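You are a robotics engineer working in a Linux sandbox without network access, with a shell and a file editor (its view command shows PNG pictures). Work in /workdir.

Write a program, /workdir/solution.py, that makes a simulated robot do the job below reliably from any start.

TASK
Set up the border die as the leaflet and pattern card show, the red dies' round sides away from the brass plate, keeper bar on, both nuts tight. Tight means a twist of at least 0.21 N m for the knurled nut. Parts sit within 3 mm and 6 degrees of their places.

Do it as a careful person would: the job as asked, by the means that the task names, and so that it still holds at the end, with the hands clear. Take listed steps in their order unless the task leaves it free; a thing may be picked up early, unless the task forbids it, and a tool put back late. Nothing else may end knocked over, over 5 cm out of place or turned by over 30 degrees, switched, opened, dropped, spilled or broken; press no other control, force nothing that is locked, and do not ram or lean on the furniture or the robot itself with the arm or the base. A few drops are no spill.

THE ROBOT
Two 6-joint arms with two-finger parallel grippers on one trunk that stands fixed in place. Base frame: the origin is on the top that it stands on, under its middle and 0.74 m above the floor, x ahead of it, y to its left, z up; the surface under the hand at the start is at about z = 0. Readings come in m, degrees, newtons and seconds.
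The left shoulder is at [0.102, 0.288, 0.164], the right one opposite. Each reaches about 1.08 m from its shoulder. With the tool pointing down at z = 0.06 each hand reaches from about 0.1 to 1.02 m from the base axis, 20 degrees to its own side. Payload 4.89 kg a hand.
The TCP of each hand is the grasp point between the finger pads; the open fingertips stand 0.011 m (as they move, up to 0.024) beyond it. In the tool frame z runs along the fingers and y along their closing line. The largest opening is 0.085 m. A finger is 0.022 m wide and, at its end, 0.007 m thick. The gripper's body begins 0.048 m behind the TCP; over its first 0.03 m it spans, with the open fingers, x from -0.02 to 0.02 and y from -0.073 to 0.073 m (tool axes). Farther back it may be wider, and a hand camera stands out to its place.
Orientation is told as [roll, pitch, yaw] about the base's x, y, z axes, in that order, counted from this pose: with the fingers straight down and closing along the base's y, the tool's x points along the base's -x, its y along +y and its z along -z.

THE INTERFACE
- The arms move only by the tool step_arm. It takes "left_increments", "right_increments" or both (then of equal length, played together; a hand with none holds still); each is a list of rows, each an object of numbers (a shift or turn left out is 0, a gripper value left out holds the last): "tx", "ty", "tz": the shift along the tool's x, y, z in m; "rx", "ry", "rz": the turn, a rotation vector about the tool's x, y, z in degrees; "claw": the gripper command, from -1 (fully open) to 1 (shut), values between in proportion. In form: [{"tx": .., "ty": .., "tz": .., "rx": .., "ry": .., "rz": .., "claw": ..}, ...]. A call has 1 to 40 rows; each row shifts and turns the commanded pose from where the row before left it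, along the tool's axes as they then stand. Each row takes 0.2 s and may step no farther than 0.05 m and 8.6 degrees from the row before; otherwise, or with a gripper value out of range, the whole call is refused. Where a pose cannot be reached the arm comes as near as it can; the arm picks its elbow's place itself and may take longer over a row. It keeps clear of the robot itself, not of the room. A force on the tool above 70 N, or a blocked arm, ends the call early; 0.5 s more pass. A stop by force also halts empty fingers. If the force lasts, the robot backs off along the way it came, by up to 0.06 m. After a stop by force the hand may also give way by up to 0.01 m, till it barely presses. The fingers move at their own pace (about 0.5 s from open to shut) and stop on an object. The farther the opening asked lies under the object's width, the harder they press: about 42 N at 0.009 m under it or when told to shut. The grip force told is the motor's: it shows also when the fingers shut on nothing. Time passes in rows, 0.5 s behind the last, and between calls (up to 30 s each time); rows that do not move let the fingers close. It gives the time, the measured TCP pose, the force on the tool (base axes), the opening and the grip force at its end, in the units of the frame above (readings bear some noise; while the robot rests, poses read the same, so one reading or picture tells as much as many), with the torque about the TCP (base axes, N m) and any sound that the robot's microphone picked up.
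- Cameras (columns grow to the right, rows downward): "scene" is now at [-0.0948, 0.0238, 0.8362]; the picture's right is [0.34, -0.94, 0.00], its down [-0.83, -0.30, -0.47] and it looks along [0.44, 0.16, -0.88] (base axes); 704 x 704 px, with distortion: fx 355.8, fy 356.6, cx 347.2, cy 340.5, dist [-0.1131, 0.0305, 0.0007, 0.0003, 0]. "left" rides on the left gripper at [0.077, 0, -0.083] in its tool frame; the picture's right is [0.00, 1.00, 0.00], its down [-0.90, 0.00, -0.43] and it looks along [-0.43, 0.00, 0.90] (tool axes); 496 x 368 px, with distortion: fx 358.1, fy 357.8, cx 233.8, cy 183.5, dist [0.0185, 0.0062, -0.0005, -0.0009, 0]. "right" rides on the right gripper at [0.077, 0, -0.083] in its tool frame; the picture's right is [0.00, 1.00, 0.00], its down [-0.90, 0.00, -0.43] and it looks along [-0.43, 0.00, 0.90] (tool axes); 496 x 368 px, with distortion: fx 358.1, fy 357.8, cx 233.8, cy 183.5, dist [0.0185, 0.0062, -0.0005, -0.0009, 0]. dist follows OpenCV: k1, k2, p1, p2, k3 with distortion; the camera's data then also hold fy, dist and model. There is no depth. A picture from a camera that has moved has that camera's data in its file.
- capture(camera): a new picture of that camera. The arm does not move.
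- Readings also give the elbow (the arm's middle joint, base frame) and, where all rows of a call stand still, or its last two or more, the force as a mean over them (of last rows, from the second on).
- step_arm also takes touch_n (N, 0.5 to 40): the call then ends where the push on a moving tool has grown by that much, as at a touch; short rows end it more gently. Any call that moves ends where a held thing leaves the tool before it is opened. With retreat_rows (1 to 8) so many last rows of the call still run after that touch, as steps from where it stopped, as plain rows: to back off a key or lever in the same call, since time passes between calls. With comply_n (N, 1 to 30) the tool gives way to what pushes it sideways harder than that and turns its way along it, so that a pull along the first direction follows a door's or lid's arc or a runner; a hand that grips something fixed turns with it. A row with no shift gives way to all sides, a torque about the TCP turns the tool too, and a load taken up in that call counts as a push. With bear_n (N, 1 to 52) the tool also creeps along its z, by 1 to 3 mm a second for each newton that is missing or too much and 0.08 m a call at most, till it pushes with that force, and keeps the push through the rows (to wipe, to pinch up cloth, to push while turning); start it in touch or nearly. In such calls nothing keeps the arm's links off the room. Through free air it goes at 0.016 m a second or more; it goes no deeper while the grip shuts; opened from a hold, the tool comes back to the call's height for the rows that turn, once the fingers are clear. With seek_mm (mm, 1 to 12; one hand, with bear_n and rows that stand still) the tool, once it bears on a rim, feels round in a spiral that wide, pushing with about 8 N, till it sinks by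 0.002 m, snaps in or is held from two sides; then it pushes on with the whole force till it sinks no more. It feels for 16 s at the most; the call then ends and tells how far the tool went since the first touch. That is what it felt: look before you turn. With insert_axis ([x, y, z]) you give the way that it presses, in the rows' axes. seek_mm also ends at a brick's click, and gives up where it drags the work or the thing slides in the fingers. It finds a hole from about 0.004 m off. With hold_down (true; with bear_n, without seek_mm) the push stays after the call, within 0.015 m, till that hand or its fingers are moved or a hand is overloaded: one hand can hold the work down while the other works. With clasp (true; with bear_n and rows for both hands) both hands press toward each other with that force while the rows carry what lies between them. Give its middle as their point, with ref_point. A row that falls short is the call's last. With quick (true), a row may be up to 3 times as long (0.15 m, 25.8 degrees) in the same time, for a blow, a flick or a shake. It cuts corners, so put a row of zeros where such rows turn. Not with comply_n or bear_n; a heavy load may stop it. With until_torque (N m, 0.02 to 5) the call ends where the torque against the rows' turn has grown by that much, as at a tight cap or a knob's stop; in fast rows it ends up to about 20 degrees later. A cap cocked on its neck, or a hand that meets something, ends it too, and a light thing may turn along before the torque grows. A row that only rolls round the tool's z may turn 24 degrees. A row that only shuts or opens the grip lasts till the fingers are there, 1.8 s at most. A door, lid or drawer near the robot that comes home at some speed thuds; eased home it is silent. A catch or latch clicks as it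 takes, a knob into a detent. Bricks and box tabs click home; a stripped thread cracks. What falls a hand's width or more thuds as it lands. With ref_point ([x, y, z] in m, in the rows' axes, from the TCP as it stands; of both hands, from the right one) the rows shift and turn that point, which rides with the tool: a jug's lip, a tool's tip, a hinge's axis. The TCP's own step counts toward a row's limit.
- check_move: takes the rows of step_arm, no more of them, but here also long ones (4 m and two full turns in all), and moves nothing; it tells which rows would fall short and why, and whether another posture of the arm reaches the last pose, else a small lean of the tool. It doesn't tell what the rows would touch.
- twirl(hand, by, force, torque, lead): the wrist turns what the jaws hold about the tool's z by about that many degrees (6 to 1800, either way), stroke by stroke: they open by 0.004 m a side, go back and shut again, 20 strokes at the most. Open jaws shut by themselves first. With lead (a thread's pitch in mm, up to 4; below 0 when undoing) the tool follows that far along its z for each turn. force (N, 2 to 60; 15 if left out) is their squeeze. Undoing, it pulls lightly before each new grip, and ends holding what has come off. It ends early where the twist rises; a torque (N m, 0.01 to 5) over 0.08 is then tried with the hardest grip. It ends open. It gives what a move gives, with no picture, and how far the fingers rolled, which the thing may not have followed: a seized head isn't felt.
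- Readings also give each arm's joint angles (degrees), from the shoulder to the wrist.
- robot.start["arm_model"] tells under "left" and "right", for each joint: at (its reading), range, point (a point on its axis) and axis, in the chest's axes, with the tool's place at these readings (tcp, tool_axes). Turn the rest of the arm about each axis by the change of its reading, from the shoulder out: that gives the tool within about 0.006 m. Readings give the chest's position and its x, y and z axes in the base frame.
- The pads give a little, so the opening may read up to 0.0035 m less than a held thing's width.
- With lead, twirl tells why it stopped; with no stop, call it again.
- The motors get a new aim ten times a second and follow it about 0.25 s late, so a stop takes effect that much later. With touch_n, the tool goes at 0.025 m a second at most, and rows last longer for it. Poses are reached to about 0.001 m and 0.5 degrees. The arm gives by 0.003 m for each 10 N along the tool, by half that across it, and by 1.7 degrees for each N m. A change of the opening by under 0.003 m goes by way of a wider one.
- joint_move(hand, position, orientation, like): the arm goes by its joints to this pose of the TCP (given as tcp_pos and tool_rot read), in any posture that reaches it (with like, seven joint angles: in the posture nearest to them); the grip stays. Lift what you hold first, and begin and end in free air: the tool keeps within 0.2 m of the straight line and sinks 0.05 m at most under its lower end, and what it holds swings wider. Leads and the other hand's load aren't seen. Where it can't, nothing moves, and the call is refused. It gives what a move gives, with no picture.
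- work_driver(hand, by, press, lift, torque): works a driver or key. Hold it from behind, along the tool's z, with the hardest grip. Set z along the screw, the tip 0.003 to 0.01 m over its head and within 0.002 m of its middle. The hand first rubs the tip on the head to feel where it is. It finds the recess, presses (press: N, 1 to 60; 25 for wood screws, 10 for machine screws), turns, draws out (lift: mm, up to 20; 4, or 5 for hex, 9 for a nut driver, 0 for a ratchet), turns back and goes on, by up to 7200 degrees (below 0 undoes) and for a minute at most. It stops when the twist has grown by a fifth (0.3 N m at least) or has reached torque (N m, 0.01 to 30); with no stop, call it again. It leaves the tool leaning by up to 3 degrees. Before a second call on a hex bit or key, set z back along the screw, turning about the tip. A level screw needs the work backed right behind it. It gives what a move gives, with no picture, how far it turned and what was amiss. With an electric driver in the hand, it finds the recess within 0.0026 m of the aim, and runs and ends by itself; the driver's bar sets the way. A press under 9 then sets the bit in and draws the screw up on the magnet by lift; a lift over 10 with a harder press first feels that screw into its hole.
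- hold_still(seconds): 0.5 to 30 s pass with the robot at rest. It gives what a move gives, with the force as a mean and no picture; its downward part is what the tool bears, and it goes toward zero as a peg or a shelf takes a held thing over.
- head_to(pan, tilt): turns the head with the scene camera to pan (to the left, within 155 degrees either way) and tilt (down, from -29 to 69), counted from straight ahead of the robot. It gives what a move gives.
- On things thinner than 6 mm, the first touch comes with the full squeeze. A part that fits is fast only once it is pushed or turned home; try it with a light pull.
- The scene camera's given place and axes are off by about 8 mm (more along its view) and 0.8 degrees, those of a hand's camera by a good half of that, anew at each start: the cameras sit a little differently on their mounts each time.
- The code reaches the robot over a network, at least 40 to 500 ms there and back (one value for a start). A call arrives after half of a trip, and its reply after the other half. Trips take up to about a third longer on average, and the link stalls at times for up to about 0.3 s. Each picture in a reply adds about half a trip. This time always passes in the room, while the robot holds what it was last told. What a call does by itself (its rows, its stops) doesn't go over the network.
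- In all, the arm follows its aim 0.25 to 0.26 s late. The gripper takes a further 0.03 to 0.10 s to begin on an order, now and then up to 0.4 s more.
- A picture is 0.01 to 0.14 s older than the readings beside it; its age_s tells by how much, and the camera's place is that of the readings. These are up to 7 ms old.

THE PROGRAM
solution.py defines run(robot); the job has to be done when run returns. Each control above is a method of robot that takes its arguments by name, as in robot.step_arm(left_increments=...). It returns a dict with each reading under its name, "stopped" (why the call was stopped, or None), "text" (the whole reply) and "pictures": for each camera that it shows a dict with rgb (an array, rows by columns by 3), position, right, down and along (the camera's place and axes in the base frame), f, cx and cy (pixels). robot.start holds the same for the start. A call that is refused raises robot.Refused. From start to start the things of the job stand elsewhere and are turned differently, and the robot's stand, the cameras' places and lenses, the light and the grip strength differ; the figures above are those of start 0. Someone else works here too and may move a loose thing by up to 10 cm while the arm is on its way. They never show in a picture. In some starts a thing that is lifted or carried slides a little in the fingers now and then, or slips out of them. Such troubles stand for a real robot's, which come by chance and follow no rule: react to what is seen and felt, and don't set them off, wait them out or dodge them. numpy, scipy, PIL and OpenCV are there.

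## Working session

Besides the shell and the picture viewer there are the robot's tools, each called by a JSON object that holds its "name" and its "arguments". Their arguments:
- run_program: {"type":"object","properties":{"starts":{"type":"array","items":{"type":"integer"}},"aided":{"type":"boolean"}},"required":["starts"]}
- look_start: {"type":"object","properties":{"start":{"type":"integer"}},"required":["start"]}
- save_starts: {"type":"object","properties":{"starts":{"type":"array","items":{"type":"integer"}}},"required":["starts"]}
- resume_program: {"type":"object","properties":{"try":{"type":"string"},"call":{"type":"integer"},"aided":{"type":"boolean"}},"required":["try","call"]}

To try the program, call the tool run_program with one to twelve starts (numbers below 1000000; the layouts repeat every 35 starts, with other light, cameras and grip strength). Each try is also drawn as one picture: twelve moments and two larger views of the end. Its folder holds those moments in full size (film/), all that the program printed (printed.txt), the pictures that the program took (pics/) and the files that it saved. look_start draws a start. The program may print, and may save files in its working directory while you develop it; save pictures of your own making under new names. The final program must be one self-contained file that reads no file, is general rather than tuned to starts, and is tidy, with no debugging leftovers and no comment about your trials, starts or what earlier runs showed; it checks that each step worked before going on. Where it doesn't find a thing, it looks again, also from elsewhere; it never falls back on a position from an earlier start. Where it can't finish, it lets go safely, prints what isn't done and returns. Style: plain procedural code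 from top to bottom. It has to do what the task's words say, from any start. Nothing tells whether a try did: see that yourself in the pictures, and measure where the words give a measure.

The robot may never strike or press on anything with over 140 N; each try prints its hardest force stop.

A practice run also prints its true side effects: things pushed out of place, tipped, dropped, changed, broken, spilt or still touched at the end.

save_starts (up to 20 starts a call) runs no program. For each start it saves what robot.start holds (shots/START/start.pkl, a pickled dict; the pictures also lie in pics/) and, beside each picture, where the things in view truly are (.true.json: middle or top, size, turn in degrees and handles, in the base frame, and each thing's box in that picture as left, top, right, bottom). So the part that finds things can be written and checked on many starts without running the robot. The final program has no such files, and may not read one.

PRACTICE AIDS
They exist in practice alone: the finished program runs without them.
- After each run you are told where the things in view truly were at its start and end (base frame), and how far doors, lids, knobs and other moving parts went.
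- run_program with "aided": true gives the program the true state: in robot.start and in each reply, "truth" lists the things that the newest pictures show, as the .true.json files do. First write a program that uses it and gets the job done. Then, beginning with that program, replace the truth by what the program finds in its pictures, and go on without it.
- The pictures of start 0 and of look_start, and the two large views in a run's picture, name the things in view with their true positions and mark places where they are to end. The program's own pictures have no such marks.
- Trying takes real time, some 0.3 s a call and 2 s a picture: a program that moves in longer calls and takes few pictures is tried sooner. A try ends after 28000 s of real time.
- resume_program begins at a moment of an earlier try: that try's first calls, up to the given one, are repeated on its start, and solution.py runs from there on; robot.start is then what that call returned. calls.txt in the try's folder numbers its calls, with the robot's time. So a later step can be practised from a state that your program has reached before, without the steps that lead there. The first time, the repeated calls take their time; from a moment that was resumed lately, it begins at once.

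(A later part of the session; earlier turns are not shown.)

```bash
cd /workdir && sed -n 330,620p src/g_job.py
```

```text
def load_points(job, grasp):
    """Points on the gripper and on the underside of what it holds, in the tool frame."""
    length, width = (KEEPER_LENGTH, KEEPER_WIDTH) if grasp.thing.kind == "keeper" else (0.026, 0.026)
    under = np.array([(x, y, 0) for x in np.linspace(-length / 2, length / 2, int(length / 0.02) + 1)
                      for y in (-width / 2, width / 2)])
    return np.vstack([gripper_points(job.now[grasp.hand + "_grip_width"]), grasp.offset + under @ tool_axes(0, grasp.upright)])


def carry(job, grasp, targets):
    """Carries the thing over the first of the targets (place, hand's yaw) that is in reach; gives that target."""
    points, cylinders = load_points(job, grasp), obstacles(job, grasp.hand)
    for place, yaw in targets:
        pose = pose_to_put(grasp, place, yaw)
        over = raised(pose, max(CARRY_HEIGHT - pose[2], STUD_TOP + 0.016 - place[2]))
        route = (room_for(job, grasp.hand, over, points, cylinders) > 0.002
                 and find_route(job, grasp.hand, over, points, cylinders, [pose]))
        if route:
            return (place, yaw) if drive(job, grasp.hand, route, rest=2) and holds(job, grasp) else None
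    return None


def check_hold(job, grasp):
    """Looks how the thing sits between the fingers now, and notes it if it has slid, or the keeper bar has swung."""
    view, pose = look(job, grasp.hand), pose_of(job, grasp.hand)
    axes, kind = tool_axes(*pose[3:]), grasp.thing.kind
    pinch = pose[:3] + axes @ [0, 0, min(grasp.offset[2], FINGERTIP) - 0.008]

    def swung(lean):
        place = pinch + tool_axes(pose[3], pose[4] + lean) @ (grasp.offset + (pose[:3] - pinch) @ axes)
        return new_thing(kind, place, turned(pose[3], pose[4] - grasp.upright + lean) @ turned(-grasp.turn))

    leans, play_x = (range(-24, 25), 0.006) if kind == "keeper" else ([0], 0.0016)
    shifts = shift_grid(play_x * axes[:, 0], 0.009 * axes[:, 2], 0.0008) + 0.007 * axes[:, 2]
    still, slid = (refine([view], guess, (0.0005, 0.0003, 0.002, 0, 0.03 * (kind == "keeper"), 0.01), axes)
                   for guess in (swung(0), best_match(view, [swung(lean) for lean in leans], shifts)))
    found = slid if slid.support > 1.25 * still.support else still
    offset = (found.place - pose[:3]) @ axes * [1, 0, 1]
    upright = pose[4] - np.degrees(np.arctan2(found.axes[:, 2] @ heading(pose[3]), found.axes[2, 2]))
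    print("  hold", ((offset - grasp.offset) * 1000).round(1), round(upright - grasp.upright, 1), "q", round(still.quality, 2), round(slid.quality, 2), still.support, slid.support, job.now[grasp.hand + "_grip_width"])  #D
    dev_view(job, view, found)  #D
    dev_hold(job, swung(0), axes)  #D
    if found.quality > 0.4 and abs(upright - grasp.upright) > 2:
        print("  slid and swung", ((offset - grasp.offset) * 1000).round(1), round(upright - grasp.upright, 1))  #D
        grasp.offset, grasp.upright = offset, upright
    elif found.quality > 0.4 and offset[2] - grasp.offset[2] > 0.004:
        print("  slid", ((offset - grasp.offset) * 1000).round(1))  #D
        grasp.offset[2] = offset[2]


def height_over(job, grasp, place):
    pose = pose_of(job, grasp.hand)
    return (pose[:3] + tool_axes(*pose[3:]) @ grasp.offset - place)[2]


def lower(job, grasp, place, yaw, entry, touch, beyond=0.003):
    """Lowers the thing to its place, from the entry's height on till it touches; tells how high it stays."""
    hand, pose = grasp.hand, pose_to_put(grasp, place, yaw)
    if (move(job, hand, raised(pose, pose_of(job, hand)[2] - pose[2])) and settle(job, hand, raised(pose, entry + 0.005))):
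        move(job, hand, raised(pose, -beyond), step=0.003, touch_n=touch)
    print("  lowered", round(height_over(job, grasp, place) * 1000, 1), ((pose_of(job, grasp.hand) - pose) * [1000, 1000, 1000, 1, 1]).round(1), bool(job.now["stopped"]), job.now[grasp.hand + "_ft_force"])  #D
    return height_over(job, grasp, place)


def feel_in(job, grasp, place, push, spiral):
    down = -UP @ tool_axes(0, grasp.upright)
    play(job, grasp.hand, [{}] * 3, bear_n=push, seek_mm=spiral, insert_axis=down.tolist())
    print("  felt", round(height_over(job, grasp, place) * 1000, 1), (job.now["stopped"] or "")[28:90])  #D
    return height_over(job, grasp, place)


def free_spots(job, grasp):
    """Places on the table, with a yaw of the hand, where the thing can be left within good reach of both hands."""
    cylinders, points = obstacles(job, grasp.hand), gripper_points(grasp.opening)
    here, spots, targets = pose_of(job, grasp.hand), [], []
    relay = grasp.thing.axes[2, 2] < 0.5 and grasp.upright == grasp.pose[4]

    def suits(pose):
        return (abs(wrap(pose[3] - arm_shape(grasp.hand, pose).plane)) < 155
                and all(room_for(job, grasp.hand, backed(pose, by), points, cylinders) > 0.008 for by in (0, BACK_OFF)))

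    for x in np.arange(0.12, 0.56, 0.02):
        for y in np.arange(-0.3, 0.31, 0.02):
            place = np.array([x, y, 0])
            if (all(0.3 < apart(place, BASE[hand]) < 0.78 for hand in HANDS) and apart(place, POLE) > 0.16
                    and before_backdrop(job, place) > 0.06):
                wanted = 0.08 if grasp.thing.astray or relay else 0.055
                spots.append((apart(place, here) + 10 * max(0, wanted - room_at(job, cylinders, place[None])), place))
    for _, place in sorted(spots, key=lambda spot: spot[0])[:80]:
        if all(apart(place, listed) > 0.045 for listed, _ in targets):
            poses = [unwound(grasp.hand, pose_to_put(grasp, place, here[3] + turn)) for turn in range(0, 360, 30)]
            poses = [pose for pose in poses if suits(pose) and (not relay or suits(pad_pose(
                place, bearing(grasp.thing.axes[:, 2]) + pose[3] - grasp.pose[3], 50)))]
            targets += [(place, pose[3]) for pose in sorted(poses, key=lambda pose: abs(pose[3] - here[3]))[:4:2]]
    return targets[:20]


def set_aside(job, grasp):
    """Stands the held thing on a free spot, from where it can be taken straight from above, or else puts it back."""
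    thing = grasp.thing
    spots = free_spots(job, grasp) if thing.kind != "keeper" else []
    target = carry(job, grasp, spots + [(thing.place * [1, 1, 0], grasp.pose[3])] * (not thing.astray))
    if target:
        lower(job, grasp, *target, 0.012, 4, beyond=0.04)
    elif holds(job, grasp):
        move(job, grasp.hand, raised(pose_of(job, grasp.hand), -0.3), step=0.01, touch_n=4)
    if not (target and holds(job, grasp)):
        return look_below(job, grasp)
    let_go(job, grasp)
    job.focus = target[0]
    job.failures = [(kind, place) for kind, place in job.failures if apart(place, job.focus) > 0.06]
    if thing.kind == "keeper":
        job.keeper = thing
    else:
        job.things.append(new_thing(thing.kind, target[0]))


def look_below(job, grasp):
    """After a miss or a slip: opens the hand, draws it back and looks where the thing is now."""
    job.focus = pose_of(job, grasp.hand)[:3]
    job.dropped.add(grasp.thing.kind)
    let_go(job, grasp)
    set_opening(job, grasp.hand, 0.085)
    view = look(job, grasp.hand)
    note_parts(job, view)
    dev_view(job, view, None)  #D


def seat_die(job, grasp, place, yaw):
    entry = HOLDER_TOP - POCKET_FLOOR
    height = lower(job, grasp, place, yaw, entry, 12)
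    for _ in range(2):
        if height > 0.003 and holds(job, grasp):
            height = feel_in(job, grasp, place, 10, 4)
    return height < 0.006


def seat_keeper(job, grasp, place, yaw):
    height = lower(job, grasp, place, yaw, STUD_TOP - BOSS_TOP, 8)
    for _ in range(3):
        if height > 0.002 and holds(job, grasp):
            height = feel_in(job, grasp, place, 10, 3)
    return height < 0.003


def mean_twist(job, hand):
    return np.mean([job.robot.hold_still(seconds=0.5)[hand + "_moment"][2] for _ in range(5)])


def reach_round_nut(job, grasp, place, height):
    """Opens the fingers and sets them anew round a nut that is on its stud, that far over its seat."""
    hand = grasp.hand
    set_opening(job, hand, 0.038)
    grasp.offset = np.array([0, 0, FINGERTIP + 0.002])
    pose = pose_to_put(grasp, place + height * UP, arm_shape(hand, pose_of(job, hand)).plane + 60)
    drive(job, hand, [np.r_[pose_of(job, hand)[:3], pose[3:]]])
    settle(job, hand, pose)


def tighten(job, grasp):
    """Turns the nut on in small steps with the hardest grip; gives the greatest twist that the wrist measured."""
    hand = grasp.hand
    zero, greatest = mean_twist(job, hand), 0
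    set_opening(job, hand, 0)
    for _ in range(55):
        if greatest > TWIST_AIM or not play(job, hand, [{"rz": 2}]) or not holds(job, grasp):
            break
        if job.now[hand + "_moment"][2] - zero > max(greatest, 0.15):
            greatest = max(greatest, mean_twist(job, hand) - zero)
    print("  tighten", round(zero, 3), round(greatest, 3), "steps", _, job.now[hand + "_finger_force"], job.now[hand + "_grip_width"], dev_nuts(job, hand))  #D
    return greatest


def seat_nut(job, grasp, place, yaw):
    """Puts the nut on its stud, runs it down and tightens it. If it binds on the way, it is turned back first."""
    lower(job, grasp, place, yaw, STUD_TOP - BOSS_TOP - KEEPER_TOP, 5)
    if not holds(job, grasp) or feel_in(job, grasp, place, 8, 3) > 0.017 or not holds(job, grasp):
        return False
    reach_round_nut(job, grasp, place, NUT_TRAVEL)
    twists = []
    for _ in range(12):
        job.now = job.robot.twirl(hand=grasp.hand, by=720, force=25, lead=THREAD_MM, torque=0.2)
        height = height_over(job, grasp, place)
        print("  twirl", round(height * 1000, 1), job.now["stopped"], job.now["fingers rolled"], job.now[grasp.hand + "_tool_rot"], dev_nuts(job, grasp.hand))  #D
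        if job.now["stopped"] and height > 0.004:
            job.now = job.robot.twirl(hand=grasp.hand, by=-180, force=25, lead=-THREAD_MM)
        elif job.now["stopped"] or height < -0.001:
            reach_round_nut(job, grasp, place, 0)
            twists.append(tighten(job, grasp))
            if twists[-1] > TWIST_SURE or sum(twist > TWIST_NEEDED for twist in twists) > 1:
                return True
    let_go(job, grasp)
    raise RuntimeError("a nut did not get tight")


def shows_seated(job, grasp, place):
    """Looks whether the part is on its seat; takes a red die out again if it faces the wrong way."""
    kind, pose = grasp.thing.kind, pose_of(job, grasp.hand)
    let_go(job, grasp)
    if kind == "nut":
        return True
    view, seated = look(job, grasp.hand), new_thing(kind, place, job.holder.axes)
    if kind == "keeper":
        found = measure_bar(view, seated, place[2])
        dev_view(job, view, found)  #D
        print("  shows", (found.place - place).round(4), round(found.quality, 2))  #D
        return found.quality > 0.3 and apart(found.place, place) < 0.004
    top = point_of(seated, 0, 0, DIE_TOP) + shift_grid([0.005, 0, 0], [0, 0.005, 0], 0.001)
    print("  shows", round(share(view, kind, top), 2))  #D
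    if share(view, kind, top) < 0.2:
        return False
    grasp.thing, grasp.pose = turn_to_arc(view, seated) if kind == "red" else seated, pose
    if grasp.thing.axes[:, 1] @ job.holder.axes[:, 1] > 0.9:
        return True
    take(job, grasp)
    return False


def install(job, grasp, seat, put_in):
    """Carries the held part to its seat and puts it in, with a second go if it catches; tells whether it is in."""
    place = point_of(job.holder, *seat)
    for _ in range(2):
        here = pose_of(job, grasp.hand)[3]
        yaws = sorted(seat_yaws(job, grasp.thing.kind, grasp.turn),
                      key=lambda yaw: abs(unwound(grasp.hand, np.r_[place, yaw, 0])[3] - here))
        target = holds(job, grasp) and carry(job, grasp, [(place, yaw) for yaw in yaws])
        if not target:
            break
        check_hold(job, grasp)
        if put_in(job, grasp, *target):
            return shows_seated(job, grasp, place)
    print("  recover", job.now["stopped"], job.now[grasp.hand + "_grip_width"])  #D
    return False


def fit_part(job, name, kind, seat, put_in):
    """Finds a part of this kind and puts it to its seat, which is given in the holder's frame."""
    print("==", name, job.now["time"])  #D
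    job.focus, tries = job.holder.place, 2
    for _ in range(16):
        if not known(job, kind, tries):
            search(job, kind, tries)
            tries += 2 * (not known(job, kind, tries))
        if not known(job, kind, tries):
            raise RuntimeError(f"the {name} was not found")
        thing = known(job, kind, tries)[0]
        astray = thing.astray or kind in job.dropped - {"keeper"} and failures(job, thing) % 2
        grasp = (approach_astray if astray else approach)(job, thing, seat)
        if grasp is None:
            continue
        if take(job, grasp) and grasp.direct and install(job, grasp, seat, put_in):
            job.seated.append(new_thing(kind, point_of(job.holder, *seat), job.holder.axes))
            job.done.append(name)
            return
        if holds(job, grasp):
            set_aside(job, grasp)
        else:
            look_below(job, grasp)
    raise RuntimeError(f"the {name} could not be put in")


def run(robot):
    job = SimpleNamespace(robot=robot, now=robot.start, done=[], seated=[], things=[], keeper=None, dropped=set(),
                          failures=[], bad_views=[], focus=None,
                          holder=new_thing("holder", [2, 0, 0]), holder_by_hand={}, wall=-0.56,
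                          backdrop=np.full(MAP_SHAPE[1], 0.3), wood_colour={}, parked=dict.fromkeys(HANDS, False),
                          mount={camera: np.zeros(6) for camera in HANDS + ("scene",)}, camera_offset={})
    for hand in HANDS:
        picture = robot.start["pictures"][hand]
        job.camera_offset[hand] = np.subtract(picture["position"], robot.start[hand + "_tcp_pos"]) @ given_axes(picture)
    steps = [(f"{PATTERN[i]} die for pocket {i + 1}", PATTERN[i], ((i - 4) * PITCH, 0, POCKET_FLOOR), seat_die)
             for i in POCKET_ORDER]
    steps.append(("keeper bar", "keeper", (0, 0, BOSS_TOP), seat_keeper))
    steps += [(f"nut {number}", "nut", (x, 0, BOSS_TOP + KEEPER_TOP), seat_nut) for number, x in ((1, -STUD_X), (2, STUD_X))]
    try:
        get_ready(job)
        for step in steps:
            fit_part(job, *step)
    except (RuntimeError, robot.Refused) as trouble:
        print(f"Stopped, as {trouble}. Not done:", ", ".join(step[0] for step in steps if step[0] not in job.done))
    for hand in HANDS:
        if not job.parked[hand]:
            park(job, hand)
```

```bash
cd /workdir && cat src/d_find.py src/e_fit.py src/z_dev.py
```

```text
# ---------------------------------------------------------------- finding things roughly

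def find_bar(body, wood, length, width):
    """The bar of this size on the map that has wood along both sides: (score, place, yaw)."""
    size = max(MAP_SHAPE)
    long, wide = int(length / CELL) | 1, int(width / CELL) | 1
    best = (-np.inf, None, None)
    for yaw in np.arange(-180, 0, 1.5):
        warp = cv2.getRotationMatrix2D((MAP_SHAPE[1] / 2, MAP_SHAPE[0] / 2), 90 - yaw, 1)
        warp[:, 2] += (size - np.array(MAP_SHAPE[::-1])) / 2
        inside, around = (cv2.warpAffine(grid, warp, (size, size)) for grid in (body, wood))
        flank, shift = cv2.blur(around, (1, 5)), wide // 2 + 3
        ridge = cv2.blur(inside, (1, wide)) * np.minimum(np.roll(flank, shift, 0), np.roll(flank, -shift, 0))
        score = cv2.blur(ridge - 0.5 * cv2.blur(around, (1, wide)), (long, 1))
        _, peak, _, spot = cv2.minMaxLoc(score)
        if peak > best[0]:
            column, row = cv2.invertAffineTransform(warp) @ [*spot, 1]
            best = (peak, np.r_[MAP_CORNER + CELL * np.array([row, column]), 0], yaw)
    return best


def find_holder(view):
    dark, wood = (from_above(view, colour, HOLDER_TOP * 0.6) for colour in ("dark", "wood"))
    score, place, yaw = find_bar(dark, wood, HOLDER_LENGTH + 0.016, HOLDER_WIDTH + 0.004)
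    return new_thing("holder", place, turned(yaw)) if score > 0.25 else None


def find_keeper(job, view):
    points = map_points(KEEPER_TOP)
    pixels = project(view, points)
    holder = over_bar(job.holder, points, HOLDER_LENGTH + 0.06, HOLDER_WIDTH + 0.03)
    metal = sample(~view.masks["wood"] & (view.clear > 0) & (view.light > -0.35), pixels) * ~holder
    metal = cv2.morphologyEx(metal, cv2.MORPH_CLOSE, disc(5))
    wood = np.maximum(sample(view.masks["wood"], pixels) * (1 - metal), holder)
    score, place, yaw = find_bar(metal, wood, KEEPER_LENGTH, KEEPER_WIDTH)
    return new_thing("keeper", place, turned(yaw)) if score > 0.25 else None


def find_blobs(view, kind):
    """Patches of this kind's colour and size, as things that stand on the table; each has its pixels."""
    eye, axes = camera_of(view)
    height, least, most = (0.009, 250e-6, 1300e-6) if kind == "nut" else (HEAD_MIDDLE, 110e-6, 900e-6)
    mask = view.masks[kind].astype(np.uint8)
    if view.camera != "scene":
        mask = cv2.morphologyEx(cv2.morphologyEx(mask, cv2.MORPH_OPEN, disc(3)), cv2.MORPH_CLOSE, disc(5))
    count, labels, stats, middles = cv2.connectedComponentsWithStats(mask)
    found = []
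    for label in range(1, count):
        left, top, wide, high, area = stats[label]
        if area < 8 or min(left, top, mask.shape[1] - left - wide, mask.shape[0] - top - high) < 1:
            continue
        point = point_at_height(view, middles[label], height)
        across = np.cross(point - eye, axes[:, 0])
        spans = np.array([across, np.cross(point - eye, across)])
        spans *= 1e-3 / np.linalg.norm(spans, axis=1)[:, None]
        pixel_area = 1e-6 / max(abs(np.linalg.det(project(view, point + spans) - project(view, point))), 1e-9)
        if least < area * pixel_area < most and max(wide, high) * np.sqrt(pixel_area) < 0.055:
            found.append(new_thing(kind, point * [1, 1, 0]))
            found[-1].pixel, found[-1].pixels = middles[label], np.argwhere(labels == label)[:, ::-1]
    return found


def note_wall(job, view):
    """The right arm is kept within the right edge of the table, as a wall may stand behind it."""
    wood = cv2.morphologyEx((from_above(view, "wood", 0) > 0.5).astype(np.uint8), cv2.MORPH_OPEN, disc(7))
    _, labels, stats, _ = cv2.connectedComponentsWithStats(wood)
    table = np.isin(labels, 1 + np.flatnonzero(stats[1:, cv2.CC_STAT_AREA] * CELL ** 2 > 0.02))
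    job.wall = min(MAP_CORNER[1] + CELL * np.argmax(table.sum(axis=0) * CELL > 0.1), -0.54) - 0.02


def note_backdrop(job, view):
    """For each y of the map, the x at which the leaflet, the card or the table's far edge begins."""
    points = map_points(0)
    wood = from_above(view, "wood", 0) > 0.5
    free = wood | over_bar(job.holder, points, HOLDER_LENGTH + 0.1, HOLDER_WIDTH + 0.07)
    covered = cv2.morphologyEx((~free).astype(np.uint8), cv2.MORPH_OPEN, disc(0.06 / CELL)) > 0
    covered &= points[..., 0] > job.holder.place[0] + 0.03
    foot = np.where(covered, points[..., 0], 1.0).min(axis=0)
    foot[foot < job.holder.place[0] + 0.05] = 1.0
    job.backdrop = cv2.erode(foot[None], np.ones((1, 11)))[0]


def before_backdrop(job, points):
    """How far points lie in front of the leaflet's and the card's foot."""
    points = np.asarray(points)
    columns = np.clip((points[..., 1] - MAP_CORNER[1]) / CELL, 0, MAP_SHAPE[1] - 1).astype(int)
    return job.backdrop[columns] - points[..., 0]


def is_fixture(job, view, blob):
    """Whether a blob is a part that is already seated, the brass plate, the keeper's shine, a print or the robot."""
    for part in job.seated:
        middle = part.place + (0.009 if part.kind == "nut" else HEAD_MIDDLE + 0.004) * UP
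        if part.kind == blob.kind and apart(point_at_height(view, blob.pixel, middle[2]), middle) < 0.015:
            return True
    plate = new_thing("plate", point_of(job.holder, 0, -HOLDER_WIDTH / 2), job.holder.axes)
    if blob.kind in ("yellow", "nut") and over_bar(plate, point_at_height(view, blob.pixel, HOLDER_TOP / 2), 0.1, 0.014):
        return True
    if blob.kind == "white" and job.keeper and over_bar(job.keeper, blob.place, KEEPER_LENGTH + 0.03, KEEPER_WIDTH + 0.02):
        return True
    return (before_backdrop(job, blob.place) < -0.005 or blob.place[1] < job.wall or apart(blob.place, POLE) < 0.05
            or min(apart(blob.place, BASE[hand]) for hand in HANDS) < 0.085)


def loose_blobs(job, view, kind):
    """The loose parts of a kind in a picture. One that has fallen onto the holder is marked as astray."""
    found = []
    for blob in find_blobs(view, kind):
        blob.astray = over_bar(job.holder, blob.place, HOLDER_LENGTH + 0.02, HOLDER_WIDTH + 0.01)
        possible = kind in job.dropped if blob.astray else share(view, "wood", ring(blob.place, 0.027)) > 0.25
        if possible and not is_fixture(job, view, blob):
            found.append(blob)
    return found


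def forget(job, thing, within):
    job.things = [each for each in job.things if each.kind != thing.kind or apart(each.place, thing.place) > within]


def note_things(job, view):
    """Brings the list of loose dies and nuts up to date with a picture."""
    job.things = [thing for thing in job.things if share(view, "wood", ring(thing.place + 0.008 * UP, 0.011)) < 0.95]
    for kind in ("red", "yellow", "blue", "green", "white", "nut"):
        for new in loose_blobs(job, view, kind):
            if kind == "white" and any(old.kind in job.dropped and apart(old.place, new.place) < 0.035 for old in job.things):
                continue  # the steel shank of a lying die
            if view.camera != "scene":
                forget(job, new, 0.022)
            if not any(old.kind == kind and apart(old.place, new.place) <= 0.022 for old in job.things):
                job.things.append(new)


# ---------------------------------------------------------------- measuring things by their edges

def visible_edges(view, thing):
    """The points of a thing's edges that the camera sees, and the edges' normals in the picture."""
    model = MODELS[thing.kind]
    sight = (camera_of(view)[0] - thing.place) @ thing.axes - model[:, :3]
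    one, other = ((sight * model[:, i:i + 3]).sum(axis=1) > 0 for i in (6, 9))
    seen = np.where(model[:, 12] > 0, one ^ other, one | other)
    if thing.kind in PATTERN:
        head = np.array([[-0.0065, -0.0065, SHANK_TOP], [0.0065, 0.0065, DIE_TOP]])
        crossings = (head[:, None] - model[:, :3]) / (sight + 1e-9)
        enters, leaves = crossings.min(axis=0).max(axis=1), crossings.max(axis=0).min(axis=1)
        seen &= ~((0 < enters) & (enters < leaves))
    points = thing.place + model[seen, :3] @ thing.axes.T
    along = project(view, points + 1e-3 * model[seen, 3:6] @ thing.axes.T) - project(view, points)
    length = np.linalg.norm(along, axis=1)
    keep = length > 0.25 * np.median(length)
    return points[keep], along[keep, ::-1] * [-1, 1] / length[keep, None]


def best_match(view, guesses, shifts):
    """Of these guesses, each tried at each shift, the one whose edges the picture shows best."""
    across, down = (cv2.Sobel(view.image, cv2.CV_32F, *order, scale=1 / 8) for order in ((1, 0), (0, 1)))
    contrast = np.dstack([(across * across).sum(axis=2), 2 * (across * down).sum(axis=2),
                          (down * down).sum(axis=2), view.clear])
    best = None
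    for guess in guesses:
        points, normals = visible_edges(view, guess)
        values = sample(contrast, project(view, points + np.asarray(shifts)[:, None]))
        mix = np.c_[normals[:, 0] ** 2, normals[:, 0] * normals[:, 1], normals[:, 1] ** 2]
        aligned, total = (values[..., :3] * mix).sum(axis=2), values[..., 0] + values[..., 2] + 1e-6
        strength = np.sqrt(abs(aligned))
        scores = (((aligned / total) ** 4 * strength / (strength + 8) - 0.25) * values[..., 3]).sum(axis=1)
        if best is None or scores.max() > best.score:
            best = new_thing(guess.kind, guess.place + shifts[np.argmax(scores)], guess.axes)
            best.score = scores.max()
    return best


def shift_grid(first, second, step):
    """Shifts from -first to first and from -second to second (two vectors)."""
    counts = [2 * int(np.linalg.norm(vector) / step) + 1 for vector in (first, second)]
    return np.array([a * np.asarray(first) + b * np.asarray(second)
                     for a in np.linspace(-1, 1, counts[0]) for b in np.linspace(-1, 1, counts[1])])


def edge_offsets(view, points, normals, reach):
    """How many pixels along its normal each point lies from an edge, whether it has one, and whether it is in view."""
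    pixels, steps = project(view, points), np.arange(-reach - 1, reach + 1.01, 0.5)
    across = pixels[:, None] + normals[:, None] * steps[:, None]
    profile = sum(sample(view.image, across + side * normals[:, None, ::-1] * [-1, 1]) for side in (-1, 0, 1)) / 3
    slope, steps = np.linalg.norm(profile[:, 2:] - profile[:, :-2], axis=2), steps[1:-1]
    peak = np.argmax((slope * np.exp(-0.5 * (steps / reach) ** 2))[:, 1:-1], axis=1) + 1
    before, top, after = (slope[np.arange(len(peak)), peak + i] for i in (-1, 0, 1))
    offsets = steps[peak] + 0.5 * np.clip(0.5 * (before - after) / (before - 2 * top + after - 1e-9), -1, 1)
    in_view = sample(view.clear, pixels) > 0.99
    return offsets, in_view & (top >= before) & (top >= after) & (top > 4), in_view


def refine(views, thing, leeway, frame=np.eye(3), mount_leeway=(0,) * 6):
    """Fits a thing's pose, and the camera's mount if that has leeway, to the edges in the pictures.

    A leeway tells how far a pose may be off: three shifts and three turns (radians) in the frame's axes.
    The thing's support is the number of edge points that show where they should, its quality their share.
    """
    scale, change = np.r_[leeway, mount_leeway], np.zeros(12)
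    for reach in (3, 3, 2, 2, 1.5, 1.5):
        slopes, offsets, in_view = [], [], 0
        for view in views:
            points, normals = visible_edges(view, thing)
            offset, found, seen = edge_offsets(view, points, normals, reach)
            pull = np.stack([((project(view, points + 1e-4 * axis) - project(view, points)) * normals).sum(axis=1)
                             for axis in np.eye(3)], axis=1) / 1e-4
            eye, axes = camera_of(view)
            slopes.append(np.hstack([pull @ frame, np.cross(points - thing.place, pull) @ frame,
                                     -pull @ axes, -np.cross(points - eye, pull) @ axes])[found] * scale)
            offsets.append(offset[found])
            in_view += seen.sum()
        slopes, offsets, step = np.vstack(slopes), np.concatenate(offsets), np.zeros(12)
        for width in (reach / 2, reach / 3, 0.5, 0.4):
            weights = 1 / (1 + ((offsets - slopes @ step) / width) ** 2)
            step = np.linalg.solve((slopes.T * weights) @ slopes + np.eye(12), (slopes.T * weights) @ offsets - change)
        change += step
        thing.support = (abs(offsets - slopes @ step) < 1).sum()
        thing.quality = thing.support / max(in_view, 40)
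        step = step * scale
        thing.place = thing.place + frame @ step[:3]
        thing.axes = Rotation.from_rotvec(frame @ step[3:6]).as_matrix() @ thing.axes
        views[0].mount[:] += step[6:]
    thing.measured = True
    return thing


ON_TABLE = (0.01, 0.01, 0.0003, 0, 0, 0.2)


def measure_bar(view, bar, table, pitches=4):
    """The pose of a bar that lies at this height, near this one or up to so many pockets along from it."""
    guesses = [new_thing(bar.kind, np.r_[bar.place[:2], table], turned(yaw_of(bar) + turn))
               for turn in np.arange(-4, 4.1, 1)]
    step = (camera_of(view)[0][2] - table) / view.lens[0] * 2
    bar = best_match(view, guesses, shift_grid(0.015 * bar.axes[:, 0], 0.024 * bar.axes[:, 1], step))
    bar = refine([view], bar, ON_TABLE)
    bar = best_match(view, [bar], PITCH * np.arange(-pitches, pitches + 1)[:, None] * bar.axes[:, 0])
    return refine([view], bar, ON_TABLE)


def turn_to_arc(view, die):
    """Turns a red die by quarters, so that its round side is where the white arc on its top bulges."""
    arc = np.array([heading(angle) for angle in range(10, 171, 10)])
    shifts = shift_grid([0.001, 0, 0], [0, 0.001, 0], 0.00033)[:, None] + DIE_TOP * UP
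    options, contrasts = [die.axes @ turned(quarter) for quarter in (0, 90, 180, 270)], []
    for axes in options:
        on, within, opposite = (sample(view.light, project(view, die.place + (radius * arc + shifts) @ axes.T))
                                for radius in (0.0055, 0.003, -0.005))
        contrasts.append((np.percentile(on - within, 25, axis=1) + (on - opposite).mean(axis=1)).max())
    print("   arc", np.round(contrasts, 2))  #D
    return new_thing("red", die.place, options[np.argmax(contrasts)])


def head_overlap(view, die):
    """How well a die's head, at this pose, agrees with the patch of its colour (1 at best)."""
    corners = [point_of(die, x, y, z) for x, y in box_outline(HEAD_WIDTH, HEAD_WIDTH) for z in (SHANK_TOP, DIE_TOP)]
    head = cv2.fillConvexPoly(np.zeros(view.light.shape, np.uint8),
                              cv2.convexHull(project(view, corners).round().astype(np.int32)), 1) > 0
    _, labels = cv2.connectedComponents(view.masks[die.kind].astype(np.uint8))
    patch = np.isin(labels, labels[head]) & (labels > 0)
    return (head & patch).sum() / max((head | patch).sum(), 1)


def measure_small(view, blob, table):
    """The pose of the nut, or of the standing or lying die, that shows as this blob."""
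    shifts = shift_grid([0.004, 0, 0], [0, 0.004, 0], 0.00066)
    foot = np.r_[blob.place[:2], table]
    if blob.kind == "nut":
        return refine([view], best_match(view, [new_thing("nut", foot)], 2 * shifts), (0.01, 0.01, 0.0003, 0, 0, 0))
    head = point_at_height(view, project(view, blob.place + HEAD_MIDDLE * UP)[0], table + SHANK_WIDTH / 2)
    standing = [new_thing(blob.kind, foot, turned(yaw)) for yaw in range(0, 360 if blob.kind == "red" else 90, 6)]
    lying = [new_thing(blob.kind, head - HEAD_MIDDLE * heading(yaw), turned(yaw, 90)) for yaw in range(0, 360, 6)]
    standing, lying = (refine([view], best_match(view, guesses, shifts), ON_TABLE) for guesses in (standing, lying))
    print("   stand/lie", [(round(d.score, 1), round(d.quality, 2), round(head_overlap(view, d), 2)) for d in (standing, lying)])  #D
    if lying.score * head_overlap(view, lying) > 1.2 * standing.score * head_overlap(view, standing):
        return lying
    return refine([view], turn_to_arc(view, standing), ON_TABLE) if blob.kind == "red" else standing


def measure(job, view, thing):
    """The thing as this picture shows it, also if it has been moved meanwhile; None if it doesn't show."""
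    table = job.holder.place[2]
    if thing.kind == "keeper":
        fits = [measure_bar(view, rough, table) for rough in (thing, find_keeper(job, view)) if rough]
        found = max(fits, key=lambda fit: fit.support * (apart(fit.place, job.holder.place) > 0.02))
    else:
        blobs = [blob for blob in loose_blobs(job, view, thing.kind) if not blob.astray]
        blob = min(blobs, key=lambda each: apart(each.place, thing.place), default=None)
        found = measure_small(view, thing, table) if blob is None or apart(blob.place, thing.place) > 0.02 else None
        if blob and (found is None or found.quality < 0.5):
            found = measure_small(view, blob, table)
        elif found.quality < 0.5:
            return None
    print("   measured", found.kind, found.place.round(4), round(yaw_of(found), 1), "up", found.axes[2, 2].round(2), "q", round(found.quality, 2))  #D
    return found if found.quality > (0.4 if thing.kind == "keeper" else 0.3) else None


def measure_astray(views, blobs):
    """A part in any posture, from its blobs in two views from above. It counts as standing under its top,
    its x runs along its blob, and its stretch tells how much longer than wide that is."""
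    heights = np.arange(0.008, 0.1, 0.0005)
    points = [np.array([point_at_height(view, blob.pixel, z) for z in heights]) for view, blob in zip(views, blobs)]
    gaps = apart(*points)
    top = np.mean(points, axis=0)[np.argmin(gaps)]
    outline = np.array([point_at_height(views[0], pixel, top[2])[:2] for pixel in blobs[0].pixels[::3]])
    spreads, directions = np.linalg.eigh(np.cov(outline.T))
    tall = NUT_TOP if blobs[0].kind == "nut" else DIE_TOP
    thing = new_thing(blobs[0].kind, top - tall * UP, turned(bearing(directions[:, 1])), True)
    thing.astray, thing.stretch = True, np.sqrt(spreads[1] / spreads[0])
    print("   astray", top.round(4), round(yaw_of(thing)), round(thing.stretch, 2), "gap", gaps.min().round(4))  #D
    return thing if gaps.min() < 0.004 else None




# ---- development only
import pickle, time as _time
DEV = SimpleNamespace(n=0, log=None)
np.set_printoptions(suppress=True, linewidth=250, legacy="1.25")


def dev_view(job, view, thing=0):
    if not hasattr(view, "n"):
        view.n = DEV.n
        pickle.dump(dict(pic=DEV.pic, camera=view.camera, place=view.given_place, mount=view.mount.copy(), truth=DEV.truth,
                         clear=np.packbits(view.clear > 0), holder=job.holder, seated=job.seated, dropped=job.dropped, wall=job.wall, backdrop=job.backdrop,
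                         now={k: v for k, v in job.now.items() if k != "pictures"}), open("v%03d.pkl" % view.n, "wb"))
    if thing != 0 or view.camera == "scene":
        im = cv2.resize(view.image[:, :, ::-1].astype(np.uint8), None, fx=2, fy=2, interpolation=cv2.INTER_CUBIC)
        dot = lambda P, c: [cv2.circle(im, tuple(int(x) for x in (u + .5) * 2), 1, c, -1) for u in project(view, P)]
        if thing:
            dot(visible_edges(view, thing)[0], (0, 255, 0))
        for t in job.things:
            dot(ring(t.place, .014), (255, 0, 255))
        if view.camera == "scene":
            y = MAP_CORNER[1] + CELL * np.arange(MAP_SHAPE[1])
            dot(np.c_[job.backdrop, y, 0 * y], (0, 0, 255)); dot(np.c_[y, job.wall + 0 * y, 0 * y], (255, 0, 0))
            for b in (job.holder, job.keeper):
                if b: dot(visible_edges(view, b)[0], (0, 255, 0))
        cs, _ = cv2.findContours((view.clear > 0).astype(np.uint8), cv2.RETR_LIST, cv2.CHAIN_APPROX_SIMPLE)
        cv2.drawContours(im, [c * 2 for c in cs], -1, (255, 255, 0), 1)
        cv2.imwrite("d%03d.jpg" % view.n, im)
        if thing and DEV.truth:
            c = [t for t in DEV.truth if t["name"][:3] == {"nut": "knu"}.get(thing.kind, thing.kind[:3])]
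            if c:
                t = min(c, key=lambda t: apart(t["centre"], thing.place))
                mid = point_of(thing, 0, 0, {"nut": .0065, "keeper": .005}.get(thing.kind, .025))
                print("   vs truth #%d" % view.n, ((mid - t["centre"]) * 1000).round(1), "yaw", round(wrap(yaw_of(thing) - t["yaw"], {"red": 360, "keeper": 180}.get(thing.kind, 90)), 1), "tilt", t["tilt"])


def dev_nuts(job, hand):
    if not DEV.truth: return ""
    r = job.robot.capture(camera=hand)
    return [(t["centre"][2], t["yaw"]) for t in r["truth"] if t["name"][:3] == "knu" and apart(t["centre"], job.now[hand + "_tcp_pos"]) < .03]


def dev_hold(job, thing, axes):
    c = [t for t in DEV.truth or [] if t["name"][:3] == {"nut": "knu"}.get(thing.kind, thing.kind[:3])]
    if c:
        t = min(c, key=lambda t: np.linalg.norm(t["centre"] - thing.place))
        mid = point_of(thing, 0, 0, {"nut": .0065, "keeper": .005}.get(thing.kind, .025))
        print("   true slide", (((t["centre"] - mid) @ axes) * 1000).round(1), "tilt", t["tilt"])


def _wrap(robot):
    w = SimpleNamespace(start=robot.start, Refused=robot.Refused)
    def make(name):
        def call(**kw):
            r = getattr(robot, name)(**kw); DEV.n += 1
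            if name == "capture":
                DEV.pic = r["pictures"][kw["camera"]]; DEV.truth = r.get("truth")
            elif name == "check_move":
                if "fall short" in r["text"]: DEV.log.write("%d check %s\n" % (DEV.n, r["text"][:130].replace("\n", " ")))
            else:
                h = kw.get("hand") or ("left" if "left_increments" in kw else "right")
                DEV.log.write("%d %s %s t=%s %s %s F%s M%s w=%s g=%s %s %s | %s\n" % (DEV.n, name, h, r["time"], r[h + "_tcp_pos"], r[h + "_tool_rot"], r[h + "_ft_force"], r[h + "_moment"], r[h + "_grip_width"], r[h + "_finger_force"],
                              {k: (len(v) if isinstance(v, list) else v) for k, v in kw.items()}, r["stopped"], r["text"].split("head pan")[1][22:].strip()))
                if r["stopped"] and "touch_n" not in kw and "seek_mm" not in kw: print("  !! call", DEV.n, r["stopped"])
            DEV.log.flush()
            return r
        return call
    for name in ("step_arm", "capture", "check_move", "twirl", "head_to", "hold_still", "joint_move"):
        setattr(w, name, make(name))
    return w


_run = run


def run(robot):
    DEV.log = open("log.txt", "w"); t = _time.process_time()
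    import sys
    out, sys.stdout = sys.stdout, open("dev.txt", "w", buffering=1)
    try:
        _run(_wrap(robot))
    finally:
        sys.stdout.close(); sys.stdout = out
    print("calls", DEV.n, "cpu", round(_time.process_time() - t), [l[:90] for l in open("dev.txt") if l.startswith("Stopped")])


# deliberate drops, to practise the recovery
DROPS = {"die": (0.3, 3), "keeper": (1, 1), "seed": 1}  #DROPS
_carry = carry


def carry(job, grasp, targets):
    target = _carry(job, grasp, targets)
    if not hasattr(DEV, "rng"):
        DEV.rng = np.random.default_rng(int(abs(job.robot.start["left_tcp_pos"][0]) * 1e4) + DROPS.get("seed", 0)); DEV.drops = {}
    kind = grasp.thing.kind if grasp.thing.kind in ("nut", "keeper") else "die"
    chance, most = DROPS.get(kind, (0, 0))
    if target and target[0][2] > 0.005 and DEV.drops.get(kind, 0) < most and DEV.rng.random() < chance:
        DEV.drops[kind] = DEV.drops.get(kind, 0) + 1
        pose = pose_of(job, grasp.hand)
        off = np.r_[DEV.rng.uniform(-1, 1, 2) * ([0.04, 0.03] if kind == "keeper" else [0.025, 0.04]), 0, DEV.rng.uniform(-1, 1) * (20 if kind == "keeper" else 40), 0]
        if abs((pose + off)[3] - arm_shape(grasp.hand, pose + off).plane) > 165: off[3] *= -1
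        drive(job, grasp.hand, [pose + off])
        set_opening(job, grasp.hand, 0.05); play(job, grasp.hand, [{}] * 5); set_opening(job, grasp.hand, 0)
        r = job.robot.capture(camera="scene")
        print("  DROP", kind, off.round(3), [(t["centre"], t["yaw"], t["tilt"]) for t in r.get("truth") or [] if t["name"][:3] == {"nut": "knu"}.get(grasp.thing.kind, grasp.thing.kind[:3]) and apart(t["centre"], pose) < .12])
        return None
    return target
```

```bash
cd /workdir && awk '$1>=280 && $1<=325' runs/024_start13/log.txt | cut -c1-230; grep -n "" runs/024_start13/dev.txt | sed -n 1,400p | grep -v "alone\|arc\|stand/lie" | awk 'NR>40 && NR<110' | cut -c1-170
```

```text
280 step_arm left t=394.9 [0.4658, 0.2172, 0.0335] [0.2, 0.0, 70.5] F[-0.3, -0.6, -0.1] M[0.03, -0.01, 0.01] w=0.0201 g=44.4 {'left_increments': 1, 'touch_n': 10} None | 
281 step_arm left t=396.5 [0.4659, 0.2171, 0.0266] [-0.2, -0.1, 70.0] F[0.0, -0.3, 0.8] M[0.01, 0.03, 0.03] w=0.0201 g=44.3 {'left_increments': 20, 'touch_n': 4} stopped in row 5 (left hand): the force on the tool changed by as mu
282 step_arm left t=397.6 [0.4659, 0.2171, 0.0266] [-0.2, -0.1, 70.0] F[0.6, 0.7, 0.3] M[0.02, -0.02, -0.01] w=0.0319 g=0.1 {'left_increments': 1} None | 
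283 step_arm left t=399.4 [0.4666, 0.2178, 0.1133] [-0.2, -0.1, 70.0] F[0.1, -0.4, -0.8] M[0.0, 0.0, 0.02] w=0.0319 g=0.2 {'left_increments': 5} None | 
285 step_arm left t=401.7 [0.4596, 0.1983, 0.1366] [0.0, -0.1, 60.3] F[-0.6, 0.2, 0.6] M[0.03, 0.02, 0.01] w=0.0853 g=0.0 {'left_increments': 5} None | 
288 step_arm left t=405.7 [0.4907, 0.2902, 0.0811] [0.0, 50.1, 70.2] F[0.0, 0.6, 1.1] M[0.0, -0.02, -0.04] w=0.0603 g=0.1 {'left_increments': 11} None | 
291 step_arm left t=408.1 [0.4907, 0.2902, 0.0811] [0.0, 50.1, 70.2] F[1.0, -0.1, 0.5] M[-0.04, 0.0, -0.01] w=0.0327 g=0.0 {'left_increments': 1} None | 
292 step_arm left t=411.1 [0.4782, 0.2498, 0.0458] [0.0, 50.1, 69.6] F[-0.3, 0.2, 0.4] M[0.01, 0.01, -0.01] w=0.0327 g=0.1 {'left_increments': 6, 'touch_n': 10} None | 
293 step_arm left t=412.0 [0.478, 0.2488, 0.0446] [0.3, 49.7, 69.8] F[0.6, -0.4, 0.5] M[0.06, 0.01, 0.0] w=0.0327 g=0.0 {'left_increments': 1, 'touch_n': 10} None | 
294 step_arm left t=413.9 [0.4705, 0.2275, 0.0255] [0.0, 50.1, 69.5] F[-0.6, 0.5, 0.0] M[0.0, 0.04, -0.04] w=0.0327 g=0.2 {'left_increments': 6, 'touch_n': 8} None | 
295 step_arm left t=414.9 [0.4687, 0.2282, 0.0253] [0.1, 50.1, 69.7] F[-0.1, 0.5, -0.2] M[-0.04, -0.03, -0.01] w=0.0327 g=0.1 {'left_increments': 1, 'touch_n': 10} None | 
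296 step_arm left t=415.8 [0.4699, 0.2267, 0.0254] [0.1, 50.1, 69.7] F[0.3, 0.2, -0.1] M[-0.01, -0.01, -0.04] w=0.0327 g=0.0 {'left_increments': 1, 'touch_n': 10} None | 
297 step_arm left t=416.7 [0.4701, 0.2283, 0.0251] [0.1, 50.1, 69.7] F[-0.6, -1.0, 0.2] M[0.01, -0.01, -0.01] w=0.0327 g=0.1 {'left_increments': 1, 'touch_n': 10} None | 
298 step_arm left t=417.6 [0.47, 0.2272, 0.0263] [-0.2, 49.7, 69.5] F[0.0, 0.1, -0.3] M[0.01, 0.0, -0.02] w=0.0327 g=0.0 {'left_increments': 1, 'touch_n': 10} None | 
299 step_arm left t=418.7 [0.4701, 0.2272, 0.0263] [-0.2, 49.7, 69.5] F[0.7, 0.6, -0.1] M[-0.03, 0.0, 0.03] w=0.0202 g=44.7 {'left_increments': 1} None | 
300 step_arm left t=419.8 [0.4696, 0.2272, 0.0366] [-0.2, 49.7, 69.5] F[-1.1, -0.8, -1.2] M[0.01, 0.0, -0.02] w=0.0202 g=44.7 {'left_increments': 2} None | 
301 step_arm left t=421.1 [0.4926, 0.2906, 0.0849] [0.2, 49.8, 69.6] F[0.1, 0.8, -2.1] M[-0.02, 0.0, 0.05] w=0.0202 g=44.6 {'left_increments': 3} None | 
303 step_arm left t=425.8 [0.4042, 0.2557, 0.1347] [0.4, -39.9, 9.3] F[-0.7, 0.6, -1.7] M[-0.01, 0.01, -0.02] w=0.0202 g=44.4 {'left_increments': 18} None | 
304 step_arm left t=426.7 [0.4044, 0.257, 0.1344] [-0.4, -40.2, 9.8] F[0.7, -0.5, -1.4] M[0.0, 0.03, 0.02] w=0.0202 g=45.2 {'left_increments': 1} None | 
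305 step_arm left t=430.9 [0.4034, 0.2575, 0.0461] [0.2, -40.3, 9.7] F[-0.9, 0.5, -1.9] M[0.01, 0.02, 0.01] w=0.0202 g=45.0 {'left_increments': 9, 'touch_n': 10} None | 
306 step_arm left t=431.8 [0.4035, 0.2577, 0.0458] [-0.3, -39.6, 10.0] F[0.7, -0.1, -1.1] M[0.02, 0.01, 0.01] w=0.0202 g=44.7 {'left_increments': 1, 'touch_n': 10} None | 
307 step_arm left t=432.7 [0.4046, 0.2564, 0.0467] [0.2, -40.2, 9.2] F[0.7, 0.1, -0.7] M[0.03, -0.03, 0.0] w=0.0202 g=44.4 {'left_increments': 1, 'touch_n': 10} None | 
308 step_arm left t=433.6 [0.4037, 0.2575, 0.0454] [0.2, -40.2, 9.2] F[-0.6, -0.1, -0.4] M[-0.03, 0.0, 0.0] w=0.0202 g=44.9 {'left_increments': 1, 'touch_n': 10} None | 
309 step_arm left t=435.9 [0.4047, 0.2575, 0.0294] [-0.4, -40.2, 9.6] F[1.4, -0.7, 1.3] M[0.02, -0.05, -0.03] w=0.0202 g=45.0 {'left_increments': 19, 'touch_n': 4} stopped in row 8 (left hand): the force on the tool changed by as 
310 step_arm left t=437.0 [0.4048, 0.2574, 0.0295] [-0.3, -39.9, 9.8] F[-1.1, 0.9, -0.2] M[0.0, 0.01, 0.01] w=0.0316 g=0.0 {'left_increments': 1} None | 
311 step_arm left t=437.9 [0.3964, 0.2565, 0.039] [-0.3, -39.9, 9.8] F[-0.4, -0.7, 0.0] M[0.02, 0.03, -0.02] w=0.0316 g=0.0 {'left_increments': 5} None | 
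312 check left hand would fall short: row 1 (row 1: the arm would meet the robot's body; short by 0.095 m and 0.0 degrees; another posture o
313 check left hand would fall short: row 1 (row 1: the arm would meet the robot's body; short by 0.095 m and 0.0 degrees; another posture o
314 check left hand would fall short: row 1, 2 (row 1: the arm would meet the robot's body; short by 0.095 m and 0.0 degrees; another postur
315 check left hand would fall short: row 1, 2, 3 (row 1: the arm would meet the robot's body; short by 0.095 m and 0.0 degrees; another pos
316 check left hand would fall short: row 1 (row 1: the arm would meet the robot's body; short by 0.095 m and 0.0 degrees; another posture o
317 check left hand would fall short: row 1, 2 (row 1: the arm would meet the robot's body; short by 0.095 m and 0.0 degrees; another postur
318 check left hand would fall short: row 1, 2 (row 1: the arm would meet the robot's body; short by 0.18 m and 0.0 degrees; another posture
319 check left hand would fall short: row 1 (row 1: the arm would meet the robot's body; short by 0.095 m and 0.0 degrees; another posture o
320 check left hand would fall short: row 1 (row 1: the arm would meet the robot's body; short by 0.095 m and 0.0 degrees; another posture o
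321 check left hand would fall short: row 1, 2 (row 1: the arm would meet the robot's body; short by 0.095 m and 0.0 degrees; another postur
322 check left hand would fall short: row 1, 2, 3 (row 1: the arm would meet the robot's body; short by 0.095 m and 0.0 degrees; another pos
323 check left hand would fall short: row 1 (row 1: the arm would meet the robot's body; short by 0.095 m and 0.0 degrees; another posture o
324 check left hand would fall short: row 1, 2 (row 1: the arm would meet the robot's body; short by 0.095 m and 0.0 degrees; another postur
325 check left hand would fall short: row 1 (row 1: the arm would meet the robot's body; short by 0.18 m and 0.0 degrees; another posture of
59:  plan blue left [  0.188  -0.25    0.051 163.972   0.   ] 0.99 True True
60:  took 0.0139 45.0 [ 0.0001 -0.      0.0506] [-0.5, -0.2, 0.7]
61:  DROP die [ 0.023 -0.017  0.    11.069  0.   ] [([0.35, 0.008, 0.053], 101.0, 0)]
62:  recover None 0.0001
63:   astray [0.3496 0.0082 0.075 ] 128 1.08 gap 0.0003
64:  plan blue right [  0.35    0.008   0.088 383.156   0.   ] 2.89 False True
65:  took 0.0142 44.9 [-0.     -0.      0.0625] [0.4, 0.4, 1.7]
66:  lowered -2.6 [-0.2  0.5 -2.6  0.1  0.2] True [0.4, 0.6, -0.4]
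67:  plan blue left [  0.44    0.18    0.051 345.      0.   ] 0.53 True True
69:   measured blue [0.44   0.1807 0.    ] 23.5 up 1.0 q 0.79
70:   vs truth #202 [ 0.  -0.3  0. ] yaw 0.5 tilt 0
71:  plan blue left [ 0.44   0.181  0.051 23.461  0.   ] 0.21 True True
73:   measured blue [0.4402 0.1808 0.    ] 23.3 up 1.0 q 0.79
74:   vs truth #205 [ 0.2 -0.2  0. ] yaw 0.3 tilt 0
75:  plan blue left [ 0.44   0.181  0.051 23.287  0.   ] 0.1 True True
76:  took 0.0141 44.5 [0.0004 0.     0.0518] [-0.4, -0.3, 0.3]
77:  DROP die [ 0.017 -0.021  0.     4.67   0.   ] [([0.382, 0.044, 0.01], 115.0, 90)]
78:  recover None 0.0
79:  plan blue left [ 0.39   0.039  0.051 90.     0.   ] 0.32 True True
81:   measured blue [0.36   0.0337 0.0099] 27.3 up 0.0 q 0.75
82:   vs truth #229 [ 0.7  0.1 -0.1] yaw 2.3 tilt 90
83:  plan blue left [  0.376   0.041   0.026 369.728   0.   ] 8.59 False True
86:   measured blue [0.3591 0.0332 0.0099] 27.1 up 0.0 q 0.39
87:   vs truth #232 [-0.1 -0.4 -0.1] yaw 2.1 tilt 90
88:  plan blue left [  0.375   0.041   0.026 369.566   0.   ] 8.48 False True
89:  took 0.0202 45.1 [ 0.0168 -0.      0.0151] [0.5, -0.5, 0.8]
90:  lowered 10.1 [-0.4  0.6 10.2  0.3 -0.1] True [0.4, 0.6, 0.8]
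91:  plan blue left [ 0.44   0.18   0.051 30.     0.   ] 0.14 True True
94:   measured blue [0.4369 0.1783 0.0099] 42.9 up 0.0 q 0.69
95:   vs truth #259 [ 0.1  0.4 -0.1] yaw 2.9 tilt 90
96:  plan blue left [ 0.451  0.19   0.026 39.895  0.   ] 6.66 False True
99:   measured blue [0.4371 0.1782 0.0099] 43.3 up 0.0 q 0.74
100:   vs truth #262 [ 0.2  0.4 -0.1] yaw 3.3 tilt 90
101:  plan blue left [ 0.451  0.19   0.026 40.25   0.   ] 6.64 False True
102:  took 0.0201 45.0 [ 0.0182 -0.      0.0159] [0.2, 0.4, 1.5]
103:  lowered 10.7 [-0.2 -0.  10.7 -0.4 -0.1] True [0.0, -0.3, 0.8]
104:  plan blue left [ 0.46   0.2    0.051 60.     0.   ] 0.21 True True
107:   measured blue [0.4599 0.2001 0.0099] 69.8 up 0.0 q 0.64
108:   vs truth #286 [ 0.4 -0.4 -0.1] yaw -0.2 tilt 90
109:  plan blue left [ 0.47   0.228  0.026 70.2   50.   ] 3.0 False True
112:   measured blue [0.4596 0.2001 0.0098] 69.2 up 0.0 q 0.74
113:   vs truth #289 [ 0.3 -0.5 -0.2] yaw -0.8 tilt 90
114:  plan blue left [ 0.47   0.228  0.026 69.625 50.   ] 3.04 False True
115:  took 0.0202 44.7 [0.0062 0.     0.0328] [0.7, 0.6, -0.1]
116:  lowered 0.3 [ 0.8  0.2  0.3 -0.  -0.2] True [1.4, -0.7, 1.3]
117:  plan blue left [0.42  0.26  0.051 0.    0.   ] 0.04 True False
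118:  plan blue left [ 0.42   0.26   0.051 15.     0.   ] 0.06 True False
119:  plan blue left [  0.42    0.26    0.051 345.      0.   ] 0.1 True False
120:  plan blue left [ 0.42   0.26   0.051 30.     0.   ] 0.15 True False
121:  plan blue left [  0.42    0.26    0.051 330.      0.   ] 0.18 True False
122:  plan blue left [ 0.42   0.26   0.051 45.     0.   ] 0.23 True False
123:  plan blue left [  0.42    0.26    0.051 315.      0.   ] 0.27 True False
124:  plan blue left [ 0.42   0.26   0.051 60.     0.   ] 0.31 True False
125:  plan blue left [  0.42    0.26    0.051 300.      0.   ] 0.35 True False
126:  plan blue left [ 0.42   0.26   0.051 75.     0.   ] 0.39 True False
127:  plan blue left [  0.42    0.26    0.051 285.      0.   ] 0.43 True False
128:  plan blue left [ 0.42   0.26   0.051 90.     0.   ] 0.48 True False
129:  plan blue left [  0.42    0.26    0.051 270.      0.   ] 0.51 True False
130:  plan blue left [  0.42    0.26    0.051 105.      0.   ] 0.56 True False
131:  plan blue left [  0.42    0.26    0.051 255.      0.   ] 0.6 True False
132:  plan blue left [  0.42    0.26    0.051 120.      0.   ] 0.64 True False
133:  plan blue left [  0.42    0.26    0.051 240.      0.   ] 0.68 True False
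134:  plan blue left [  0.42    0.26    0.051 135.      0.   ] 0.72 True False
135:  plan blue left [  0.42    0.26    0.051 225.      0.   ] 0.76 True False
136:  plan blue left [  0.42    0.26    0.051 150.      0.   ] 0.81 True False
137:  plan blue left [  0.42    0.26    0.051 210.      0.   ] 0.84 True False
138:  plan blue left [  0.42    0.26    0.051 195.      0.   ] 0.93 True False
139:  plan blue right [ 0.42   0.26   0.051 15.     0.   ] 1.99 True True
141:  plan blue left [0.069 0.155 0.051 0.    0.   ] 0.17 True False
```

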